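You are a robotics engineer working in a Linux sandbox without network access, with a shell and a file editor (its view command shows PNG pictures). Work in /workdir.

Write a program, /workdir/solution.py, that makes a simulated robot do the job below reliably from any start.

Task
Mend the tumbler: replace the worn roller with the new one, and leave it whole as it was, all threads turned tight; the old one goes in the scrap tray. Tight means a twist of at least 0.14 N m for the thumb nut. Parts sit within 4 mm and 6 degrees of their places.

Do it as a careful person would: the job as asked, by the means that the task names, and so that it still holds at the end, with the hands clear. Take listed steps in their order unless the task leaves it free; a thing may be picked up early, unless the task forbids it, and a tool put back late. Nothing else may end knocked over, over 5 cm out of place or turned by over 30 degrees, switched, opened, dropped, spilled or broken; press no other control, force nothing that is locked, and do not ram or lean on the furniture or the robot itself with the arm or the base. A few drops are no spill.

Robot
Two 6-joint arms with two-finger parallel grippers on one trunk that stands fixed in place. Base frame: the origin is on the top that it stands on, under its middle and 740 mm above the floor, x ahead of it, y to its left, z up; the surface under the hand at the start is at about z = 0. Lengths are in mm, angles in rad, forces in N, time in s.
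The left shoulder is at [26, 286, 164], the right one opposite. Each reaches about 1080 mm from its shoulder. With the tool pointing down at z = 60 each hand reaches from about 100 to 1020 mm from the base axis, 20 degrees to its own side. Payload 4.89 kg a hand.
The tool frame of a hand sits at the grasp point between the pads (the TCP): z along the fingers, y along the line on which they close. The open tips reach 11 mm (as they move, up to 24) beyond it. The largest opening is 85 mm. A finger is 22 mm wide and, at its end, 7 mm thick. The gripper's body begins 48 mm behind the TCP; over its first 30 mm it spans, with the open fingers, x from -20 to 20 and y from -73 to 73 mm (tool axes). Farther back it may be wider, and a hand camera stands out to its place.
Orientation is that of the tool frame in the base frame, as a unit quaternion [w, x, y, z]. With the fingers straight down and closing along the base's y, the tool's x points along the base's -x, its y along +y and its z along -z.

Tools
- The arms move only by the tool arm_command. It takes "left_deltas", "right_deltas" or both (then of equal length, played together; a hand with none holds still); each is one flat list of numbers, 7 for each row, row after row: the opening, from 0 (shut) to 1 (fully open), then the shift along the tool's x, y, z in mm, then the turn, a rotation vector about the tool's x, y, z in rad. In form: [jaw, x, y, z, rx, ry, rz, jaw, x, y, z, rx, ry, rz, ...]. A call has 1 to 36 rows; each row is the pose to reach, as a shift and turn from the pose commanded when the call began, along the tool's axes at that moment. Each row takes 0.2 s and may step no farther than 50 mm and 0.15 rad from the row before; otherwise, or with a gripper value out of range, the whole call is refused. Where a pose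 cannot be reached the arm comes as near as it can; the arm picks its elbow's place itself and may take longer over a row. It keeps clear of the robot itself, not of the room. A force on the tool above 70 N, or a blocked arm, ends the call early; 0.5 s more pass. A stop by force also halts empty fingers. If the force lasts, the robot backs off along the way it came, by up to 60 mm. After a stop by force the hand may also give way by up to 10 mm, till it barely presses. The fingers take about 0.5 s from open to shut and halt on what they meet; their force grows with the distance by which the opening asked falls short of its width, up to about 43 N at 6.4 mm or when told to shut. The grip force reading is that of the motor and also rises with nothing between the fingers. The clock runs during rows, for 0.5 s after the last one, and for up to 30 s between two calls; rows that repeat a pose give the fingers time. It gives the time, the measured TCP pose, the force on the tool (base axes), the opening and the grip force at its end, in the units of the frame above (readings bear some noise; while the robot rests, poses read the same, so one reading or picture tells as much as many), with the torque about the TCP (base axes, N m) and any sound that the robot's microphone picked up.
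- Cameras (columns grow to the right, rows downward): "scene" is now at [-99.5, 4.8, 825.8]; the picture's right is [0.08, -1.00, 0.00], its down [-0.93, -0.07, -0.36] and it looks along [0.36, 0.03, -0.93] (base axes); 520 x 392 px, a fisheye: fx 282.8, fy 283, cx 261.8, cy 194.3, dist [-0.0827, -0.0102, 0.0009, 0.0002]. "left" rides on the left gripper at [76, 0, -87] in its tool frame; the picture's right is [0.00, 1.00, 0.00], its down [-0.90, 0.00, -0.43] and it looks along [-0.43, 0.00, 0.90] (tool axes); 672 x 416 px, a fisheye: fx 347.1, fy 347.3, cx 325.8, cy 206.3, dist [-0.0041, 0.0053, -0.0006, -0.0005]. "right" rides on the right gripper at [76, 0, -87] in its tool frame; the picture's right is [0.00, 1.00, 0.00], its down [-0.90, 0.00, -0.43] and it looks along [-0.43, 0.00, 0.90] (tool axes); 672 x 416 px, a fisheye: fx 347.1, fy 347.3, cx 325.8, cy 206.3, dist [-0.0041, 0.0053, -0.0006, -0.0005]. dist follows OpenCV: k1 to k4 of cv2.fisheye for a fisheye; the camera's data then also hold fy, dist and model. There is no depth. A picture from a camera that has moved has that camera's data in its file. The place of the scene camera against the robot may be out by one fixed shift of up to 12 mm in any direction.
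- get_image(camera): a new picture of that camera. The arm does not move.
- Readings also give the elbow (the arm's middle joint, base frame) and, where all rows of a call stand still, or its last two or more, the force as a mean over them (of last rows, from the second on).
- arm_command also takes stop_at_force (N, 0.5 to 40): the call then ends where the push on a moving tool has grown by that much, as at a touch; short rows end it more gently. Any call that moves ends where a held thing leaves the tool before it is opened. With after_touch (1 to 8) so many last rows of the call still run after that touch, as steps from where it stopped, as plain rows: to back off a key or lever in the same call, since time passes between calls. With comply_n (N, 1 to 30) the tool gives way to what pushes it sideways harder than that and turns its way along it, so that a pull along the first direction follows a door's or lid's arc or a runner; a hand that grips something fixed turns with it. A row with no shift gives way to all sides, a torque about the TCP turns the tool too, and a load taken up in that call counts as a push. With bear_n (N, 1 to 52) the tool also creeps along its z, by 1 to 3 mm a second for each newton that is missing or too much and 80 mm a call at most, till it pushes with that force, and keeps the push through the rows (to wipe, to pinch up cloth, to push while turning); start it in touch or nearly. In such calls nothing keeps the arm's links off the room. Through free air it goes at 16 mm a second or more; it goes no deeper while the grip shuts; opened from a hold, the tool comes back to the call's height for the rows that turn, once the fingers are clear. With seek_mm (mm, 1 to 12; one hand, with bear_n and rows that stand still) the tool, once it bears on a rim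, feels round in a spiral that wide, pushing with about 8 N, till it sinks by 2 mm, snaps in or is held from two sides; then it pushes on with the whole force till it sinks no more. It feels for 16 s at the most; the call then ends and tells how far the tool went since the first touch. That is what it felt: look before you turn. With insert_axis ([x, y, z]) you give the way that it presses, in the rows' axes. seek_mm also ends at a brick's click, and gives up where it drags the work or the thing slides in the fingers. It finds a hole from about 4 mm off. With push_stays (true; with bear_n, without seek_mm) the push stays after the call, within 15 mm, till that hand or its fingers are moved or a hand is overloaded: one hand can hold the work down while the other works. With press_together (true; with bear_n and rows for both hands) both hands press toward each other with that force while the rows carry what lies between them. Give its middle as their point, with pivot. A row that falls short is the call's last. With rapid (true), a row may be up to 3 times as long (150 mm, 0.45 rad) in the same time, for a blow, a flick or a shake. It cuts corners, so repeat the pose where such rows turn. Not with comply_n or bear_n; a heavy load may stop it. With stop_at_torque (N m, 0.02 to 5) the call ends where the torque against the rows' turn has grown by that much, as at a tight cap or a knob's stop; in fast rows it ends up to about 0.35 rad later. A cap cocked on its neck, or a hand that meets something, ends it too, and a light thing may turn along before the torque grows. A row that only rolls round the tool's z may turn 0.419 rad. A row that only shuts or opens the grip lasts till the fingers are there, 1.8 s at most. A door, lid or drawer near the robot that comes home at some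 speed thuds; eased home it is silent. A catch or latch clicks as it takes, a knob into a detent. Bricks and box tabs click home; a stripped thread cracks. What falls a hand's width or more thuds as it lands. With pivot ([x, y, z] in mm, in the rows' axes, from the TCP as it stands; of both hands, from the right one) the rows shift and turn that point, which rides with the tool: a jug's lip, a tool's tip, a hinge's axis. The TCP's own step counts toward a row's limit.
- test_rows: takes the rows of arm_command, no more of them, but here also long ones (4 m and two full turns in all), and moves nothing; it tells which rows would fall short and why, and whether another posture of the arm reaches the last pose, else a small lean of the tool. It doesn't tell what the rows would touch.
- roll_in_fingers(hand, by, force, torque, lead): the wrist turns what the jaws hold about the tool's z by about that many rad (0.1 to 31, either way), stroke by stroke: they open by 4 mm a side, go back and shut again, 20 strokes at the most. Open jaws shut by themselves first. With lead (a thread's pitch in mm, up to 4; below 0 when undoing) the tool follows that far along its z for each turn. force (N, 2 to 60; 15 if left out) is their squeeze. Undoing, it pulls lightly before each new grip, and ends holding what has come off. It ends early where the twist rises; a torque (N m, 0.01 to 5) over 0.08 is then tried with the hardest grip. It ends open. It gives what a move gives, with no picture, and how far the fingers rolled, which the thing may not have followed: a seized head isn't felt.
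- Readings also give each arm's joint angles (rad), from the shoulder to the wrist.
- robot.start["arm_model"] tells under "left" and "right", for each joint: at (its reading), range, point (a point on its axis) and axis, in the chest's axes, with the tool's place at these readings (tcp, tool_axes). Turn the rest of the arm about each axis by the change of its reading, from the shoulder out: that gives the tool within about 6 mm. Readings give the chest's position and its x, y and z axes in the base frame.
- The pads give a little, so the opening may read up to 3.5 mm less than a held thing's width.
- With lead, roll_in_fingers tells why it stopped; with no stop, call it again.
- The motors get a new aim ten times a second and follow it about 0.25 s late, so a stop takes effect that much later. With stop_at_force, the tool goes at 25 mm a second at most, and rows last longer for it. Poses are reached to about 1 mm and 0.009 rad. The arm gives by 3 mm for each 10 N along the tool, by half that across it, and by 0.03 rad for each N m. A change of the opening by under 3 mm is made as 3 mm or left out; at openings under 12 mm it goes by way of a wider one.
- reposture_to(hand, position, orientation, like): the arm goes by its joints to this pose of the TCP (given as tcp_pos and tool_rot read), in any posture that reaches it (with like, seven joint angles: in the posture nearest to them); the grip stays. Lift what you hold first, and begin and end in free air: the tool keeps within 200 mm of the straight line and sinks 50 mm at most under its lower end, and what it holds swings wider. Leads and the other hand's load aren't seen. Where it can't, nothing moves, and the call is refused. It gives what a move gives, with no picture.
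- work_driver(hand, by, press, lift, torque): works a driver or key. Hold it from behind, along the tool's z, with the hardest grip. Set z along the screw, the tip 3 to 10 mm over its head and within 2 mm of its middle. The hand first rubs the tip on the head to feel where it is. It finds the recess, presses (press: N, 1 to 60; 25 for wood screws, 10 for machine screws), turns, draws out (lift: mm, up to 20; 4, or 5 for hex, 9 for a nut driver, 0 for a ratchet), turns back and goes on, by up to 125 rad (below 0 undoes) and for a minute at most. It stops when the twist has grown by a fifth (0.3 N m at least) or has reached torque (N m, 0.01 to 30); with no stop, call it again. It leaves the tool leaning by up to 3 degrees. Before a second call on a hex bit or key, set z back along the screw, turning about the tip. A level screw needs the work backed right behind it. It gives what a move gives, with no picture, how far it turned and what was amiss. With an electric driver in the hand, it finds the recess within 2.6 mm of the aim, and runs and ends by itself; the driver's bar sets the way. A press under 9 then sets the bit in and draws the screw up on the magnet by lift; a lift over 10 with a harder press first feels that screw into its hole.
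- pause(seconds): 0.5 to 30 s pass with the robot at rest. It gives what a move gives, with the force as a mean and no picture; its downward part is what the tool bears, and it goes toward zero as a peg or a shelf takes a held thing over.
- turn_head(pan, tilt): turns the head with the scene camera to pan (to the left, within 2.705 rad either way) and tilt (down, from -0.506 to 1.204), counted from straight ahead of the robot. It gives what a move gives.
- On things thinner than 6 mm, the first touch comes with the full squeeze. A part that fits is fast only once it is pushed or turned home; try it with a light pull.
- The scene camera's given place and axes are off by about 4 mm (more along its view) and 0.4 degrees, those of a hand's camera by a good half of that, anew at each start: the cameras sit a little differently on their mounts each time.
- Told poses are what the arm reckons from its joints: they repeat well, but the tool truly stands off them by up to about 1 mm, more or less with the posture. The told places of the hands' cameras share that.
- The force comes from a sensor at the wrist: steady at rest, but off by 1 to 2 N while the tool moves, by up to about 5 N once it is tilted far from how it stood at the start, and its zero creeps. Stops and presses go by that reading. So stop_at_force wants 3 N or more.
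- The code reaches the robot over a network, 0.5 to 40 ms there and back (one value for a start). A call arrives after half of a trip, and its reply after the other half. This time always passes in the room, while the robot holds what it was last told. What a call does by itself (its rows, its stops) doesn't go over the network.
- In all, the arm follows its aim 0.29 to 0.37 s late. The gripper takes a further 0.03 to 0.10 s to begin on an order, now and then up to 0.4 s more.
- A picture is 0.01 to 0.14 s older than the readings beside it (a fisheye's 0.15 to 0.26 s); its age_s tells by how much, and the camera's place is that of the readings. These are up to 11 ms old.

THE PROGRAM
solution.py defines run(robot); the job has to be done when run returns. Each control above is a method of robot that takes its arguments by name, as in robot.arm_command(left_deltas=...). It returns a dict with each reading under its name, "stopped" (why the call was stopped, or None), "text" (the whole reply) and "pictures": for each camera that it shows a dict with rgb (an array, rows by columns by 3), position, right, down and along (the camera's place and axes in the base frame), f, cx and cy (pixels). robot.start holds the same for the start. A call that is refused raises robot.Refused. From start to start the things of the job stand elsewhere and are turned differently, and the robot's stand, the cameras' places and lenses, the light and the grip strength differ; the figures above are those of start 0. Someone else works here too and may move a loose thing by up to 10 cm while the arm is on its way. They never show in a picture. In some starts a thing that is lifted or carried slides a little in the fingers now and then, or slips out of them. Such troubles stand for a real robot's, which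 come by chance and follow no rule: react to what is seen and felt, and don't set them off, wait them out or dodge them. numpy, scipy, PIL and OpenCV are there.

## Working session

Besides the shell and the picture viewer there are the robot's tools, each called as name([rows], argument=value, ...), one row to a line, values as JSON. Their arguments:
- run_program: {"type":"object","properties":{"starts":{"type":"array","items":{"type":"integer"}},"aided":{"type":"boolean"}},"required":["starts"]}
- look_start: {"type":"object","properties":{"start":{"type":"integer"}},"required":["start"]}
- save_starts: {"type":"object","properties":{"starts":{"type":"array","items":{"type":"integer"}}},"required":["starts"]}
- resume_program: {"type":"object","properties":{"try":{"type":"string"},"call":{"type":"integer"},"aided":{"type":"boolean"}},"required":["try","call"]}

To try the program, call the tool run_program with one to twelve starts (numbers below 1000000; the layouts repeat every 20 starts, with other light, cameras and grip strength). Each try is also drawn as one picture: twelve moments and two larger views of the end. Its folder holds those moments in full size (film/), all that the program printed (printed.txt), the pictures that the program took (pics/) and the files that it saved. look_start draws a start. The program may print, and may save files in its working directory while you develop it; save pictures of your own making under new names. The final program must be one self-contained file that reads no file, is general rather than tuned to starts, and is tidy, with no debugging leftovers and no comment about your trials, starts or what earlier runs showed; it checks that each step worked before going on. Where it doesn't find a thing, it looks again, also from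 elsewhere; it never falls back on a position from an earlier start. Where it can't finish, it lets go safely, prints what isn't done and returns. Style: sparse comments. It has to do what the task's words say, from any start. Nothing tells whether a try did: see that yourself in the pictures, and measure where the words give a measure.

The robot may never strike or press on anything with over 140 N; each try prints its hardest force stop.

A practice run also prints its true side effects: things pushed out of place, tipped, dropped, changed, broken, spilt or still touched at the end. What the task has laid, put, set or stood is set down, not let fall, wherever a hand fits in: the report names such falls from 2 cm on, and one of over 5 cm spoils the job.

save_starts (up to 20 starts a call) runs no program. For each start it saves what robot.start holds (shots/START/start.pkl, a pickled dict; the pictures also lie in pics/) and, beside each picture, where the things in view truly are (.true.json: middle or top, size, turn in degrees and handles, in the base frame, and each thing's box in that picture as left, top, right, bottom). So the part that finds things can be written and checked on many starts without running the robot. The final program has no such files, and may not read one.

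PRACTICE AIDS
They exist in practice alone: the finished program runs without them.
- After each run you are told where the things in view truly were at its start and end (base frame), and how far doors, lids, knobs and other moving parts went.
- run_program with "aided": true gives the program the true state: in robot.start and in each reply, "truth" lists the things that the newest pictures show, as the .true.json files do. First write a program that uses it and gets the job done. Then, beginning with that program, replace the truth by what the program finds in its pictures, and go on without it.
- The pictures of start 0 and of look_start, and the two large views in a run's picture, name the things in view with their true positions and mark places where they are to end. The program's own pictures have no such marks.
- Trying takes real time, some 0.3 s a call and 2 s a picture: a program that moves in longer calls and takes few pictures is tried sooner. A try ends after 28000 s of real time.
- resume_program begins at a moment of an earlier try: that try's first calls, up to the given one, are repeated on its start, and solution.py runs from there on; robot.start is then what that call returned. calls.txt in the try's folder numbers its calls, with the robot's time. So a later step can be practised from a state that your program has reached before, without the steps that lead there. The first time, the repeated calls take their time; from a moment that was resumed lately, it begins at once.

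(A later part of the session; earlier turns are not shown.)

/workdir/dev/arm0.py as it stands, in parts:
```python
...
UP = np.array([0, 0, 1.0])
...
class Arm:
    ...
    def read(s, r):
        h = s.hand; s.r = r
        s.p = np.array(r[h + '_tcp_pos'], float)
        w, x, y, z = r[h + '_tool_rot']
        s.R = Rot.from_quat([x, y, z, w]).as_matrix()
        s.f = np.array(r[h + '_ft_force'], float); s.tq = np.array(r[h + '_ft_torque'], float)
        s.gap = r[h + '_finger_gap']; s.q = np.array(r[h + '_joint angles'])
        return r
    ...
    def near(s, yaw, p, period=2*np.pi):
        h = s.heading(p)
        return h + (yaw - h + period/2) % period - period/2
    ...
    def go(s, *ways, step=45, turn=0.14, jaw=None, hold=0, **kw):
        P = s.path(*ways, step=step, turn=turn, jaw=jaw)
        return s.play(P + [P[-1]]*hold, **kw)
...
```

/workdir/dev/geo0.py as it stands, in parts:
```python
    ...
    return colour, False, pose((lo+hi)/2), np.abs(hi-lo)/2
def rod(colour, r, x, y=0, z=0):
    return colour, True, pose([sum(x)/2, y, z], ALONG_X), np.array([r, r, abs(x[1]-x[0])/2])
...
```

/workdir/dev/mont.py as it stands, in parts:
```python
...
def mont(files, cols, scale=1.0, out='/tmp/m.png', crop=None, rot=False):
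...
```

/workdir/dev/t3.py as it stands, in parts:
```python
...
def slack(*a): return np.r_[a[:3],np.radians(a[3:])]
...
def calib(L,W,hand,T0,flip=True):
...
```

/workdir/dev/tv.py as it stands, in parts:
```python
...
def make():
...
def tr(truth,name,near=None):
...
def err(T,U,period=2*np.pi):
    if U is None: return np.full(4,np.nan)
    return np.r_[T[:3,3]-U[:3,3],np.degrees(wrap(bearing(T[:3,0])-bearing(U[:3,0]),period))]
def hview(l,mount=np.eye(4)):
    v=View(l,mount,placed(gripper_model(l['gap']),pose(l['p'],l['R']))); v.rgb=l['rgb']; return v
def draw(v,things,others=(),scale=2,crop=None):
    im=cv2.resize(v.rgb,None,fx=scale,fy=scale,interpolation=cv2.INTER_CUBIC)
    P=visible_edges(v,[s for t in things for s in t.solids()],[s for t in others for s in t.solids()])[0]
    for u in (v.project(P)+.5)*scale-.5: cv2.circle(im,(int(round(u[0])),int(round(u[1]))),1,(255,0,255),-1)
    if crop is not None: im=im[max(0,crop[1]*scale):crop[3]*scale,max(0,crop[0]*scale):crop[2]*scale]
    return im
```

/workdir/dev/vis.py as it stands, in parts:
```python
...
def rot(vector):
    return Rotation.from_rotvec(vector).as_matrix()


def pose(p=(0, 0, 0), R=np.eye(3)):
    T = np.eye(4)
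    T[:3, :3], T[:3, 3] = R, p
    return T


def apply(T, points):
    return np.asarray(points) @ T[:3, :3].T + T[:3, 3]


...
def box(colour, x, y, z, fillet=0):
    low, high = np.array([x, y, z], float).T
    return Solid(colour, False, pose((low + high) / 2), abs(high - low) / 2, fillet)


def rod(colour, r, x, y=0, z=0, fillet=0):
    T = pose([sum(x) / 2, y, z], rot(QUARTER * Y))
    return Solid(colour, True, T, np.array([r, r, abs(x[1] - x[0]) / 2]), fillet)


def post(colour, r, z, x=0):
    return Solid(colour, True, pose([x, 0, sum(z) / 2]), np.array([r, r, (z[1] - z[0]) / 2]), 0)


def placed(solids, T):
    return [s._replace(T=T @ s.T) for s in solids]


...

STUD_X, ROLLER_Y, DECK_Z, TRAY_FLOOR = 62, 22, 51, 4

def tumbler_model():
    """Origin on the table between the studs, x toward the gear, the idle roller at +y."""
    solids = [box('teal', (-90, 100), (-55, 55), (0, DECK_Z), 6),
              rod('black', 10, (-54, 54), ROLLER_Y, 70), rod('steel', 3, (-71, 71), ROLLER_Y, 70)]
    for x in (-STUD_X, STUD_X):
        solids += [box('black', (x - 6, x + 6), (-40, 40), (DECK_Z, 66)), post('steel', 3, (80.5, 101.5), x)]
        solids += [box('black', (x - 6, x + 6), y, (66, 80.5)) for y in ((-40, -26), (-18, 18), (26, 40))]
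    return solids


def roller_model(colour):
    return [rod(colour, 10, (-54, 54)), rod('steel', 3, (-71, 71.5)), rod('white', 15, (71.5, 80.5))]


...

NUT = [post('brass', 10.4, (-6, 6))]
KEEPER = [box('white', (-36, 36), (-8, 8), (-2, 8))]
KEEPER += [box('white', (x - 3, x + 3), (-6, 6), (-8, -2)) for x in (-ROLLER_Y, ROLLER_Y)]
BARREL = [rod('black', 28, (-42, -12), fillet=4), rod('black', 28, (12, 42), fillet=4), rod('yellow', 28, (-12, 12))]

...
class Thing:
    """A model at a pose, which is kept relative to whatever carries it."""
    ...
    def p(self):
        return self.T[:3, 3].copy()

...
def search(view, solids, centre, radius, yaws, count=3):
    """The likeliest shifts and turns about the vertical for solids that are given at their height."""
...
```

View /tmp/m.png

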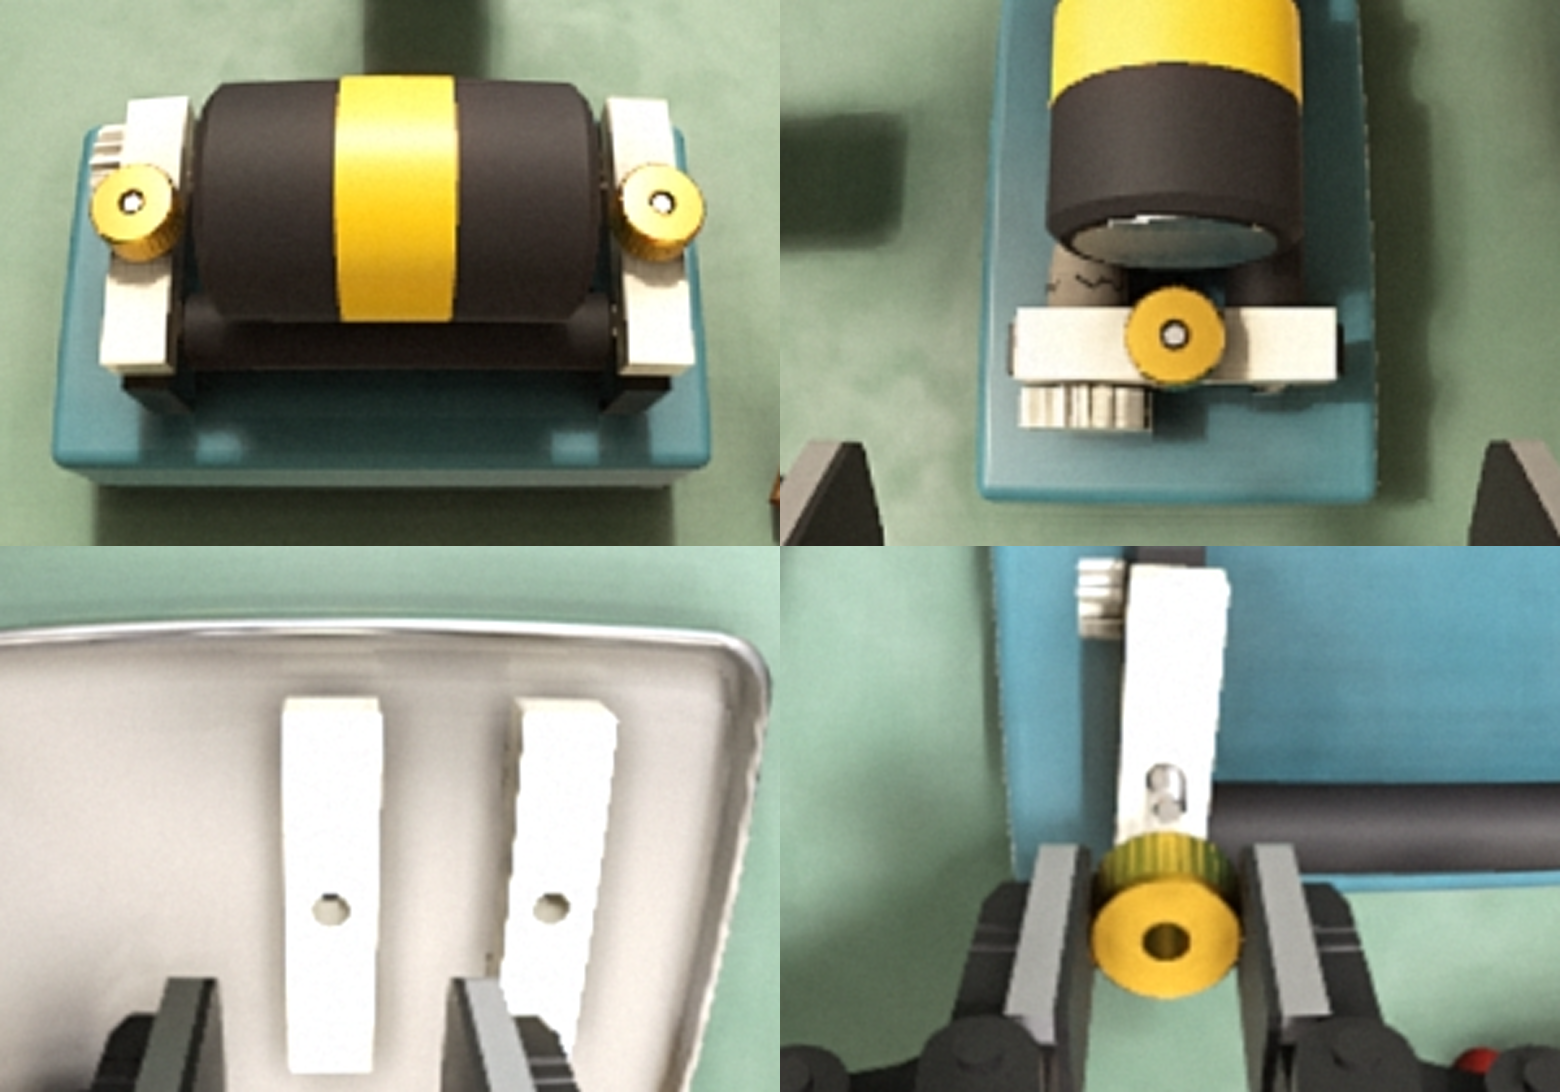

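```bash
cd /workdir/dev; python - <<'E'
s=open('vis.py').read()
s=s.replace("62, 22, 51, 4","62, 22, 50.5, 4").replace("(0, DECK_Z), 6),","(2, DECK_Z), 5.5),")
s=s.replace("rod('steel', 3, (-71, 71), ROLLER_Y, 70)","rod('steel', 2.8, (-71, 71), ROLLER_Y, 70)")
s=s.replace("""[box('black', (x - 6, x + 6), (-40, 40), (DECK_Z, 66)), post('steel', 3, (80.5, 101.5), x)]""","""[box('black', (x - 6, x + 6), (-39.7, 39.7), (DECK_Z, 66)), post('steel', 3, (81, 101), x)]""")
s=s.replace("(66, 80.5)) for y in ((-40, -26), (-18, 18), (26, 40))]","(66, 81)) for y in ((-39.7, -25.6), (-18.4, 18.4), (25.6, 39.7))]")
s=s.replace("[rod(colour, 10, (-54, 54)), rod('steel', 3, (-71, 71.5)), rod('white', 15, (71.5, 80.5))]","[rod(colour, 10, (-53.8, 53.8)), rod('steel', 2.8, (-71, 71.5)), rod('white', 16, (71.5, 80.5))]")
s=s.replace("post('brass', 10.4, (-6, 6))","post('brass', 10.3, (-6, 6))")
s=s.replace("BARREL = [rod('black', 28, (-42, -12), fillet=4), rod('black', 28, (12, 42), fillet=4), rod('yellow', 28, (-12, 12))]","BARREL = [rod('black', 27.8, (-39, -12.2)), rod('black', 27.8, (12.2, 39)), rod('yellow', 28.4, (-12.2, 12.2))]")
s=s.replace("def rod(colour, r, x, y=0, z=0, fillet=0):","def rod(colour, r, x, y=0, z=0):").replace("abs(x[1] - x[0]) / 2]), fillet)","abs(x[1] - x[0]) / 2]), 0)")
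open('vis.py','w').write(s)
E
cat > t4.py <<'E'
from t3 import *
g,ref=pickle.load(open('dims2.pkl','rb')); k=0
tw=lambda v:pose(v[:3],rot(v[3:6]))
E={}
for d in sorted(glob.glob('../runs/008_start*')):
    L=pickle.load(open(d+'/log.pkl','rb'))
    for hand in ('right','left'):
        C=[l for l in L if l.get('hand')==hand]; mref=tw(ref[k][1][0][-6:]); k+=1
        lev=[l for l in C if l['R'][2,2]<-.99]; hi=[l for l in lev if l['p'][2]>200]; lo=[l for l in lev if l['p'][2]<200]
        til=[l for l in C if l['R'][2,2]>-.85]
        for name,S in dict(hlh=[hi[0],lo[1],hi[2]],lhl=[lo[0],hi[1],lo[2]],h1l3=[hi[0]]+lo[:3],h2l2=[hi[0],lo[0],lo[2],hi[2]],h2l3=[hi[0]]+lo[:3]+[hi[2]],lev=lev,tilt=[hi[0]]+lo[:3]+til[-1:]).items():
            W=make(); m=calib(S,W,hand,tr(C[0]['truth'],'rock tumbler base'))[0]
            l=C[0]; cam=np.linalg.inv(pose(l['p'],l['R']))@hview(l).told; e=[]
            for z in (20,60):
                P=np.array([0,0,z]); q=apply(np.linalg.inv(cam@mref),P); Q=apply(cam@m,q); eye=(cam@m)[:3,3]
                zz=z+(W['tumbler'].p[2]-ref[k-1][1][0][2])*-1
                e+=list((eye+(Q-eye)*(zz-eye[2])/(Q[2]-eye[2])-P)[:2])
            E.setdefault(name,[]).append(e+[W['tumbler'].p[2]-ref[k-1][1][0][2]])
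np.set_printoptions(precision=2)
for n,e in E.items(): print(n,np.mean(e,0),np.std(e,0),np.abs(e).max(0))
E
time python t4.py
```

```text
hlh [0.1  0.1  0.05 0.08 0.25] [0.24 0.21 0.18 0.19 0.25] [0.64 0.39 0.43 0.39 0.49]
lhl [ 0.23 -0.01  0.14 -0.02  0.08] [0.18 0.13 0.17 0.12 0.3 ] [0.46 0.33 0.37 0.31 0.63]
h1l3 [0.21 0.06 0.09 0.02 0.13] [0.07 0.09 0.08 0.1  0.28] [0.28 0.19 0.21 0.17 0.62]
h2l2 [ 0.24 -0.03  0.15 -0.03  0.29] [0.21 0.11 0.16 0.11 0.35] [0.53 0.18 0.38 0.23 0.71]
h2l3 [ 0.19 -0.    0.1  -0.02  0.2 ] [0.1  0.09 0.08 0.1  0.28] [0.3  0.18 0.21 0.24 0.53]
lev [ 0.18 -0.04  0.1  -0.04  0.15] [0.06 0.07 0.05 0.08 0.26] [0.28 0.2  0.17 0.25 0.55]
tilt [ 0.19  0.03  0.08  0.01 -0.34] [0.07 0.12 0.08 0.12 0.42] [0.28 0.22 0.17 0.19 0.9 ]
real	2m13.613s
user	2m39.865s
sys	0m0.227s
```

```bash
cd /workdir/dev; python t3.py | tr -s ' ' | cut -c1-120 | tail -4; cat > t5.py <<'E'
from t3 import *
import sys
mounts=pickle.load(open('mounts.pkl','rb'))
MOD={'rock tumbler base':tumbler_model(),'thumb nut':NUT,'bearing keeper':KEEPER,'tumbler barrel':BARREL,'new roller':roller_model('orange'),'worn roller':roller_model('tan')}
def world(l):
    out=[]
    for t in l['truth']:
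        if t['name'] in MOD and 'centre' in t:
            k=Thing(t['name'],MOD[t['name']]); k.local=tr([t],t['name']); out.append(k)
    return out
if __name__=='__main__':
  R={}; ims=[]
  for d in sorted(glob.glob('../runs/00[56]_start*')):
    L=pickle.load(open(d+'/log.pkl','rb'))
    for i,l in enumerate(L):
        tag=l['tag']
        if tag not in('nut tray','keeper tray','barrel tray','new','worn scrap') or (d,l['hand']) not in mounts: continue
        name={'nut':'thumb nut','keeper':'bearing keeper','barrel':'tumbler barrel','new':'new roller','worn':'worn roller'}[tag.split()[0]]
        v=hview(l,mounts[d,l['hand']]); W=world(l); c=[k for k in W if k.name==name]
        if not c: continue
        k=min(c,key=lambda k:np.linalg.norm(k.p-l['p'])); U=k.T.copy(); z=U[2,3]
        if z>60: continue
        per={'thumb nut':.01,'new roller':2,'worn roller':2}.get(name,1)*np.pi; t0=time.time()
        F=search(v,placed(k.model,pose([0,0,z if 'roller' not in name else 14])),U[:3,3]+[20,-30,0],130,np.arange(0,per,np.pi/18),4)
        res=[]
        for sc,T in F:
            k.T=pose([0,0,z if 'roller' not in name else 14])@T
            q=fit([v],{k:slack(5,5,.7,.3,.3,8) if 'roller' not in name else slack(5,5,4,.1,4,8)},[o for o in W if o is k or o.name!=name],5)[0]
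            good=any(np.linalg.norm((k.p-o)[:2])<5 for o in [U[:3,3]]+[o.p for o in c if o is not k])
            res.append((q,sc,good,k.T))
        mine=[r for r in res if np.linalg.norm((r[3]-U)[:2,3])<5]; bad=[r for r in res if not r[2]]
        if not mine or mine[0][0]<.35:
            print('MISS',d[-7:],i,tag,[(round(r[0],2),round(r[1],2),r[2]) for r in res]); k.T=mine[0][3] if mine else U; ims.append(draw(v,[k],scale=1))
            if not mine: continue
        R.setdefault(tag,[]).append([mine[0][0],mine[0][1],max([r[0] for r in bad]+[0]),max([r[1] for r in bad]+[0]),*err(mine[0][3],U,per),time.time()-t0])
  np.set_printoptions(precision=2)
  for t,a in R.items():
    a=np.array(a); print(t,len(a),'\n min',a.min(0),'\n med',np.median(a,0),'\n max',a.max(0),'\n std',a.std(0))
  if ims: mont(ims[:9],3,.8,'/tmp/m.png')
E
time python t5.py
```

```text
_start8 r [0.67, 0.56] [0.65, 0.72, 0.5, 0.59, 0.57] m [ 0.2 -0.8 0.4] [-0.4 0.3 0.1] e [0.6 0.6 0.1 0.2] 1.5s [ 0.2 -0.
_start8 l [0.57, 0.44] [0.6, 0.55] m [ 0.9 -0.9 -2.6] [ 0.2 -0.1 -0.1] e [-0.4 0. -0.4 0.5] 1.0s [ -0.1 -22.1 70.2]
_start9 r [0.62, 0.53] [0.61, 0.68, 0.42, 0.58, 0.57] m [-0.8 -0.6 -2.2] [-0.1 0.1 0. ] e [ 0.2 0.1 -0.2 -0.3] 1.5s [ -0
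_start9 l [0.52, 0.4] [0.57, 0.46] m [ 2.7 -2. 2. ] [-0.1 0. 0. ] e [ 0.1 -0.6 0.1 -0.2] 1.0s [ -0.4 -22.3 70.1]
MISS _start1 24 keeper tray [(np.float64(0.0), np.float32(0.58), False), (np.float64(0.19), np.float32(0.51), False), (np.float64(0.27), np.float32(0.45), False), (np.float64(0.19), np.float32(0.43), False)]
MISS start12 24 keeper tray [(np.float64(0.31), np.float32(0.55), False), (np.float64(0.19), np.float32(0.46), False), (np.float64(0.14), np.float32(0.44), False), (np.float64(0.46), np.float32(0.42), True)]
MISS _start3 24 keeper tray [(np.float64(0.21), np.float32(0.68), False), (np.float64(0.46), np.float32(0.64), False), (np.float64(0.26), np.float32(0.51), False), (np.float64(0.21), np.float32(0.42), False)]
MISS start13 43 nut tray [(np.float64(0.66), np.float32(0.89), False), (np.float64(0.65), np.float32(0.86), True), (0, np.float32(0.59), False), (0, np.float32(0.52), False)]
MISS start14 24 keeper tray [(0, np.float32(0.43), False), (np.float64(0.13), np.float32(0.31), False), (np.float64(0.23), np.float32(0.3), False), (0, np.float32(0.3), False)]
MISS _start2 20 keeper tray [(np.float64(0.1), np.float32(0.26), False), (np.float64(0.1), np.float32(0.24), False), (np.float64(0.13), np.float32(0.21), False), (np.float64(0.1), np.float32(0.2), False)]
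barrel tray 22 
 min [ 0.6   0.72  0.06  0.19 -0.96 -0.85 -0.39 -0.4   0.2 ] 
 med [ 0.65  0.74  0.1   0.21 -0.05 -0.07  0.78 -0.07  0.21] 
 max [0.7  0.77 0.26 0.25 1.31 0.78 2.34 0.53 0.22] 
 std [0.03 0.01 0.05 0.02 0.59 0.42 0.74 0.27 0.01]
nut tray 43 
 min [ 0.61  0.89  0.    0.53 -1.36 -1.12 -0.67 -0.8   0.04] 
 med [ 0.68  0.91  0.18  0.58  0.09 -0.03 -0.34  0.2   0.05] 
 max [0.74 0.95 0.58 0.61 1.87 1.17 0.06 0.8  0.08] 
 std [0.03 0.01 0.21 0.03 0.77 0.5  0.18 0.52 0.01]
keeper tray 39 
 min [ 0.49  0.19  0.    0.24 -1.56 -1.09 -0.1  -0.46  0.11] 
 med [ 0.8   0.44  0.49  0.35 -0.18 -0.09  0.54  0.05  0.14] 
 max [0.86 0.55 0.62 0.67 1.44 1.13 1.68 0.54 0.15] 
 std [0.09 0.09 0.19 0.08 0.66 0.48 0.47 0.25 0.01]
worn scrap 8 
 min [ 0.46  0.57  0.19  0.33 -1.26 -1.45 -0.99 -1.01  0.25] 
 med [ 0.5   0.68  0.22  0.43 -0.28 -0.87 -0.44 -0.17  0.26] 
 max [ 0.54  0.78  0.37  0.47  0.22 -0.48  0.13  0.08  0.27] 
 std [0.03 0.07 0.05 0.05 0.5  0.26 0.39 0.35 0.01]
new 16 
 min [ 0.56  0.58  0.2   0.27 -1.21 -1.22 -1.66 -0.35  0.24] 
 med [ 0.68  0.7   0.29  0.31 -0.19 -0.34 -0.07 -0.09  0.25] 
 max [0.75 0.82 0.42 0.35 1.03 1.3  1.18 0.68 0.27] 
 std [0.05 0.06 0.09 0.02 0.59 0.77 0.75 0.33 0.01]
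real	0m21.157s
user	0m21.188s
sys	0m0.200s
```

View /tmp/m.png

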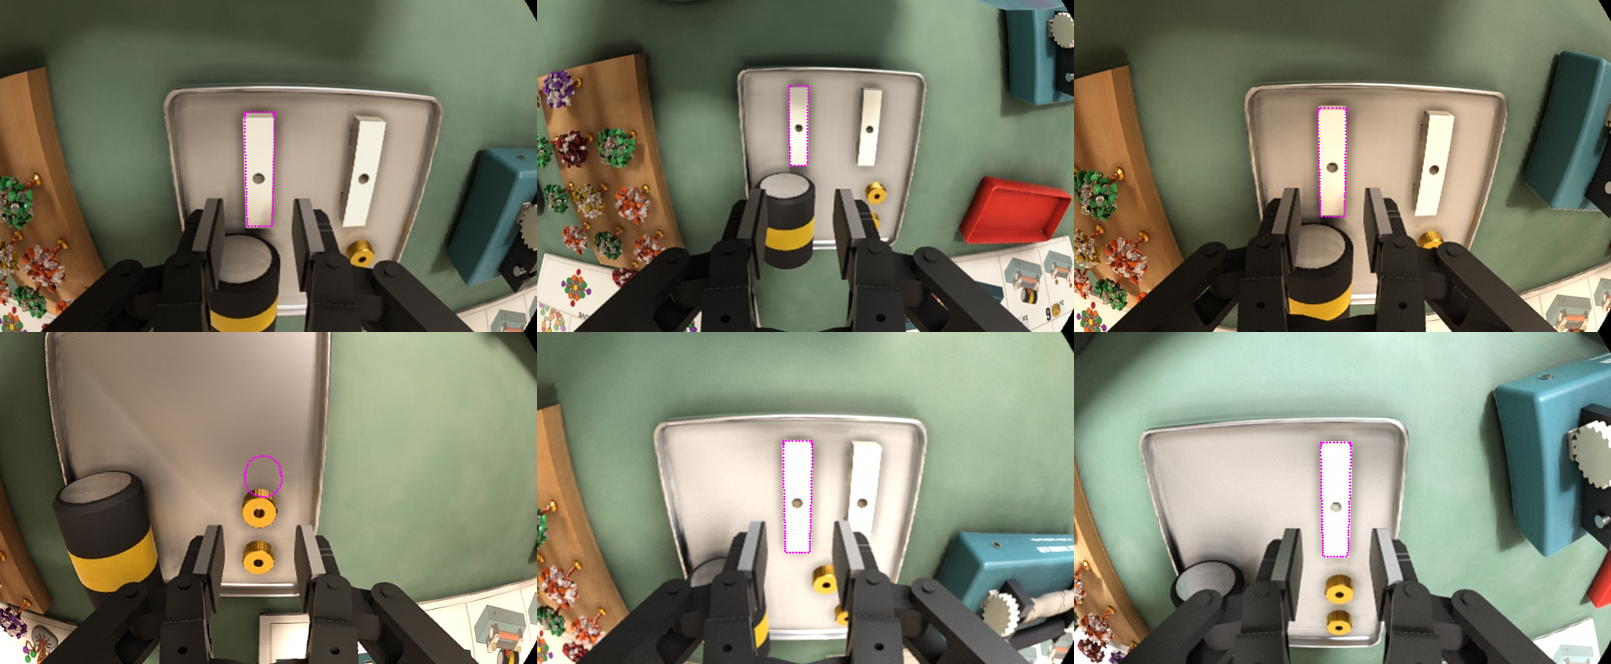

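```bash
cd /workdir/dev; cat > ex7.py <<'E'
def run(robot):
    import sys; sys.stdout = open('out.txt', 'w', buffering=1)
    A, L = Arm(robot, 'right'), Arm(robot, 'left')
    L.go(([420, 400, 330], 0)); A.go(([420, -400, 330], 0))
    k = int(round(robot.start['right_tcp_pos'][0] * 10)) 
    z = 30 if abs(robot.start['right_tcp_pos'][0] - 530.8) < 3 else 130
    print('z', z)
    for x in (350, 300, 250, 200, 150, 100):
        line = ''
        for y in (0, -100, -150, -200, -250, -300, -350):
            p = np.array([x, y, z], float)
            for yaw in np.arange(8)*np.pi/4:
                yw = A.near(yaw, p); rows = []
                for q, w in (([350, -300, z + 60], yw/2), ([350, -300, z + 60], yw), (p + 60*UP, yw), (p, yw)):
                    rows += [0.4, *map(float, A.aimR.T @ (q - A.aim)), 0, 0, float(-(w - A.yaw))]
                t = robot.test_rows(right_deltas=rows)['text']
                line += '.' if 'every row' in t else 'B' if 'body' in t else 'S' if 'itself' in t or 'own' in t else 'x'
                if line[-1] == 'x': open('other.txt', 'a').write('%s %s %.2f %s\n' % (x, y, yaw, t[:200]))
            line += ' '
        print(x, line)
E
cat arm0.py ex7.py > ../solution.py
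```

```text
(no output)
```

run_program(starts=[0,1], aided=true)

```text
start 0: the program ran to its end; ended at 4 s after 338 calls; force stops 0; side effects: none; picture: runs/009_start0/film.png
truly, at the start (base frame, mm): rock tumbler base middle [397.0, -76.0, 51.0], turned -136.0 degrees; black idle roller middle [416.0, -89.0, 70.0], turned -136.0 degrees; new roller middle [219.0, 15.0, 12.0], turned -86.0 degrees; bearing keeper middle [445.0, -29.0, 83.0], turned -135.0 degrees; bearing keeper middle [357.0, -116.0, 83.0], turned -136.0 degrees; tumbler barrel middle [401.0, -73.0, 101.0], turned -136.0 degrees; thumb nut middle [445.0, -29.0, 97.0], turned -136.0 degrees; thumb nut middle [357.0, -116.0, 97.0], turned -136.0 degrees; worn roller middle [382.0, -60.0, 70.0], turned -136.0 degrees; scrap tray top [401.0, 165.0, 4.0], turned -90.0 degrees; leaflet middle [620.0, -50.0, 133.0], turned -90.0 degrees; purple amethyst sprig middle [488.0, -490.0, 36.0], turned -90.0 degrees; orange carnelian sprig middle [427.0, -490.0, 36.0], turned -90.0 degrees; scrap tray middle [401.0, 165.0, 14.0], turned -90.0 degrees; red garnet sprig middle [488.0, -550.0, 36.0], turned -90.0 degrees; orange carnelian sprig middle [366.0, -490.0, 36.0], turned -90.0 degrees
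truly, at the end (base frame, mm): rock tumbler base middle [397.0, -76.0, 51.0], turned -136.0 degrees; black idle roller middle [416.0, -89.0, 70.0], turned -136.0 degrees; new roller middle [219.0, 15.0, 12.0], turned -86.0 degrees; bearing keeper middle [445.0, -29.0, 83.0], turned -135.0 degrees; bearing keeper middle [357.0, -116.0, 83.0], turned -136.0 degrees; tumbler barrel middle [401.0, -73.0, 101.0], turned -136.0 degrees; thumb nut middle [445.0, -29.0, 97.0], turned -136.0 degrees; thumb nut middle [357.0, -116.0, 97.0], turned -136.0 degrees; worn roller middle [382.0, -60.0, 70.0], turned -136.0 degrees; scrap tray top [401.0, 165.0, 4.0], turned -90.0 degrees; orange carnelian sprig middle [427.0, -490.0, 36.0], turned -90.0 degrees; orange carnelian sprig middle [366.0, -490.0, 36.0], turned -90.0 degrees; purple amethyst sprig middle [488.0, -490.0, 36.0], turned -90.0 degrees; green aventurine sprig middle [305.0, -490.0, 36.0], turned -90.0 degrees; green aventurine sprig middle [427.0, -550.0, 36.0], turned -90.0 degrees; yellow citrine sprig middle [366.0, -550.0, 36.0], turned -90.0 degrees

start 1: the program ran to its end; ended at 5 s after 338 calls; force stops 0; side effects: none; picture: runs/009_start1/film.png
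truly, at the start (base frame, mm): rock tumbler base middle [338.0, -60.0, 51.0], turned -88.0 degrees; black idle roller middle [360.0, -54.0, 70.0], turned -88.0 degrees; new roller middle [162.0, 110.0, 17.0], turned 139.0 degrees; bearing keeper middle [336.0, 8.0, 83.0], turned -88.0 degrees; bearing keeper middle [340.0, -117.0, 83.0], turned -88.0 degrees; tumbler barrel middle [338.0, -55.0, 101.0], turned -88.0 degrees; thumb nut middle [336.0, 7.0, 97.0], turned -88.0 degrees; thumb nut middle [340.0, -117.0, 97.0], turned -88.0 degrees; worn roller middle [316.0, -60.0, 70.0], turned -88.0 degrees; scrap tray top [401.0, 165.0, 4.0], turned -90.0 degrees; leaflet middle [616.0, -9.0, 133.0], turned -91.0 degrees; scrap tray middle [401.0, 165.0, 14.0], turned -90.0 degrees; purple amethyst sprig middle [488.0, -490.0, 36.0], turned -90.0 degrees; steel parts tray middle [351.0, -295.0, 7.0], turned -90.0 degrees; orange carnelian sprig middle [427.0, -490.0, 36.0], turned -90.0 degrees; red garnet sprig middle [488.0, -550.0, 36.0], turned -90.0 degrees
truly, at the end (base frame, mm): rock tumbler base middle [338.0, -60.0, 51.0], turned -88.0 degrees; black idle roller middle [360.0, -54.0, 70.0], turned -88.0 degrees; new roller middle [162.0, 110.0, 17.0], turned 139.0 degrees; bearing keeper middle [336.0, 8.0, 83.0], turned -88.0 degrees; bearing keeper middle [340.0, -117.0, 83.0], turned -88.0 degrees; tumbler barrel middle [338.0, -55.0, 101.0], turned -88.0 degrees; thumb nut middle [336.0, 7.0, 97.0], turned -88.0 degrees; thumb nut middle [340.0, -117.0, 97.0], turned -88.0 degrees; worn roller middle [316.0, -60.0, 70.0], turned -88.0 degrees; scrap tray top [401.0, 165.0, 4.0], turned -90.0 degrees; orange carnelian sprig middle [427.0, -490.0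, 36.0], turned -90.0 degrees; orange carnelian sprig middle [366.0, -490.0, 36.0], turned -90.0 degrees; purple amethyst sprig middle [488.0, -490.0, 36.0], turned -90.0 degrees; green aventurine sprig middle [305.0, -490.0, 36.0], turned -90.0 degrees; green aventurine sprig middle [427.0, -550.0, 36.0], turned -90.0 degrees; yellow citrine sprig middle [366.0, -550.0, 36.0], turned -90.0 degrees
```

```bash
cd /workdir/runs; cat 009_start0/out.txt 009_start1/out.txt; cut -d'(' -f2- 009_start*/other.txt | sed -E 's/[0-9.]+//g' | cut -c1-90 | sort | uniq -c | sort -rn | head -5
```

```text
z 30
350 ....x... ....x... ....x... ....x... ....x... ....x... ........ 
300 ....xx.. ....x... ....x... ....x... ....x... ........ ........ 
250 ....xx.. ....x... ....x... ....x... ....x... BBBBBBBB BBBBBBBB 
200 ....xx.. ....xx.. ....x... ....x... BBBBxBBB BBBBxBBB BBBBBBBB 
150 ....xx.. ....xx.. ....xx.. BBBBxBBB BBBBxBBB BBBBBBBB BBBxBBBB 
100 B.B.xxB. ....xx.. ....xx.. BBBBxxBB BBBBxBBB BBBBBBBB BBBBBBBB 
z 130
350 ....x... ....x... ....x... ....x... ....x... ....x... ........ 
300 ....xx.. ....x... ....x... ....x... ....x... ........ ........ 
250 ....xx.. ....x... ....x... ....x... ....x... ........ .BB..BB. 
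200 ....xx.. ....xx.. ....x... ....x... ....x... BBBB.BBB BBBBBBBB 
150 ....xx.. ....xx.. ....xx.. ....x... BBBBx.BB BBBBxBBB BBBxBBBB 
100 ....xx.. ....xx.. ....xx.. ....xx.. BBBBxBBB BBBBBBBB BBBBBBBB 
     78 row : joint  at its end ( is at the shoulder); short by  mm and  rad; another posture of t
     10 row : joint  at its end ( is at the shoulder); short by  mm and  rad; no clear posture rea
```

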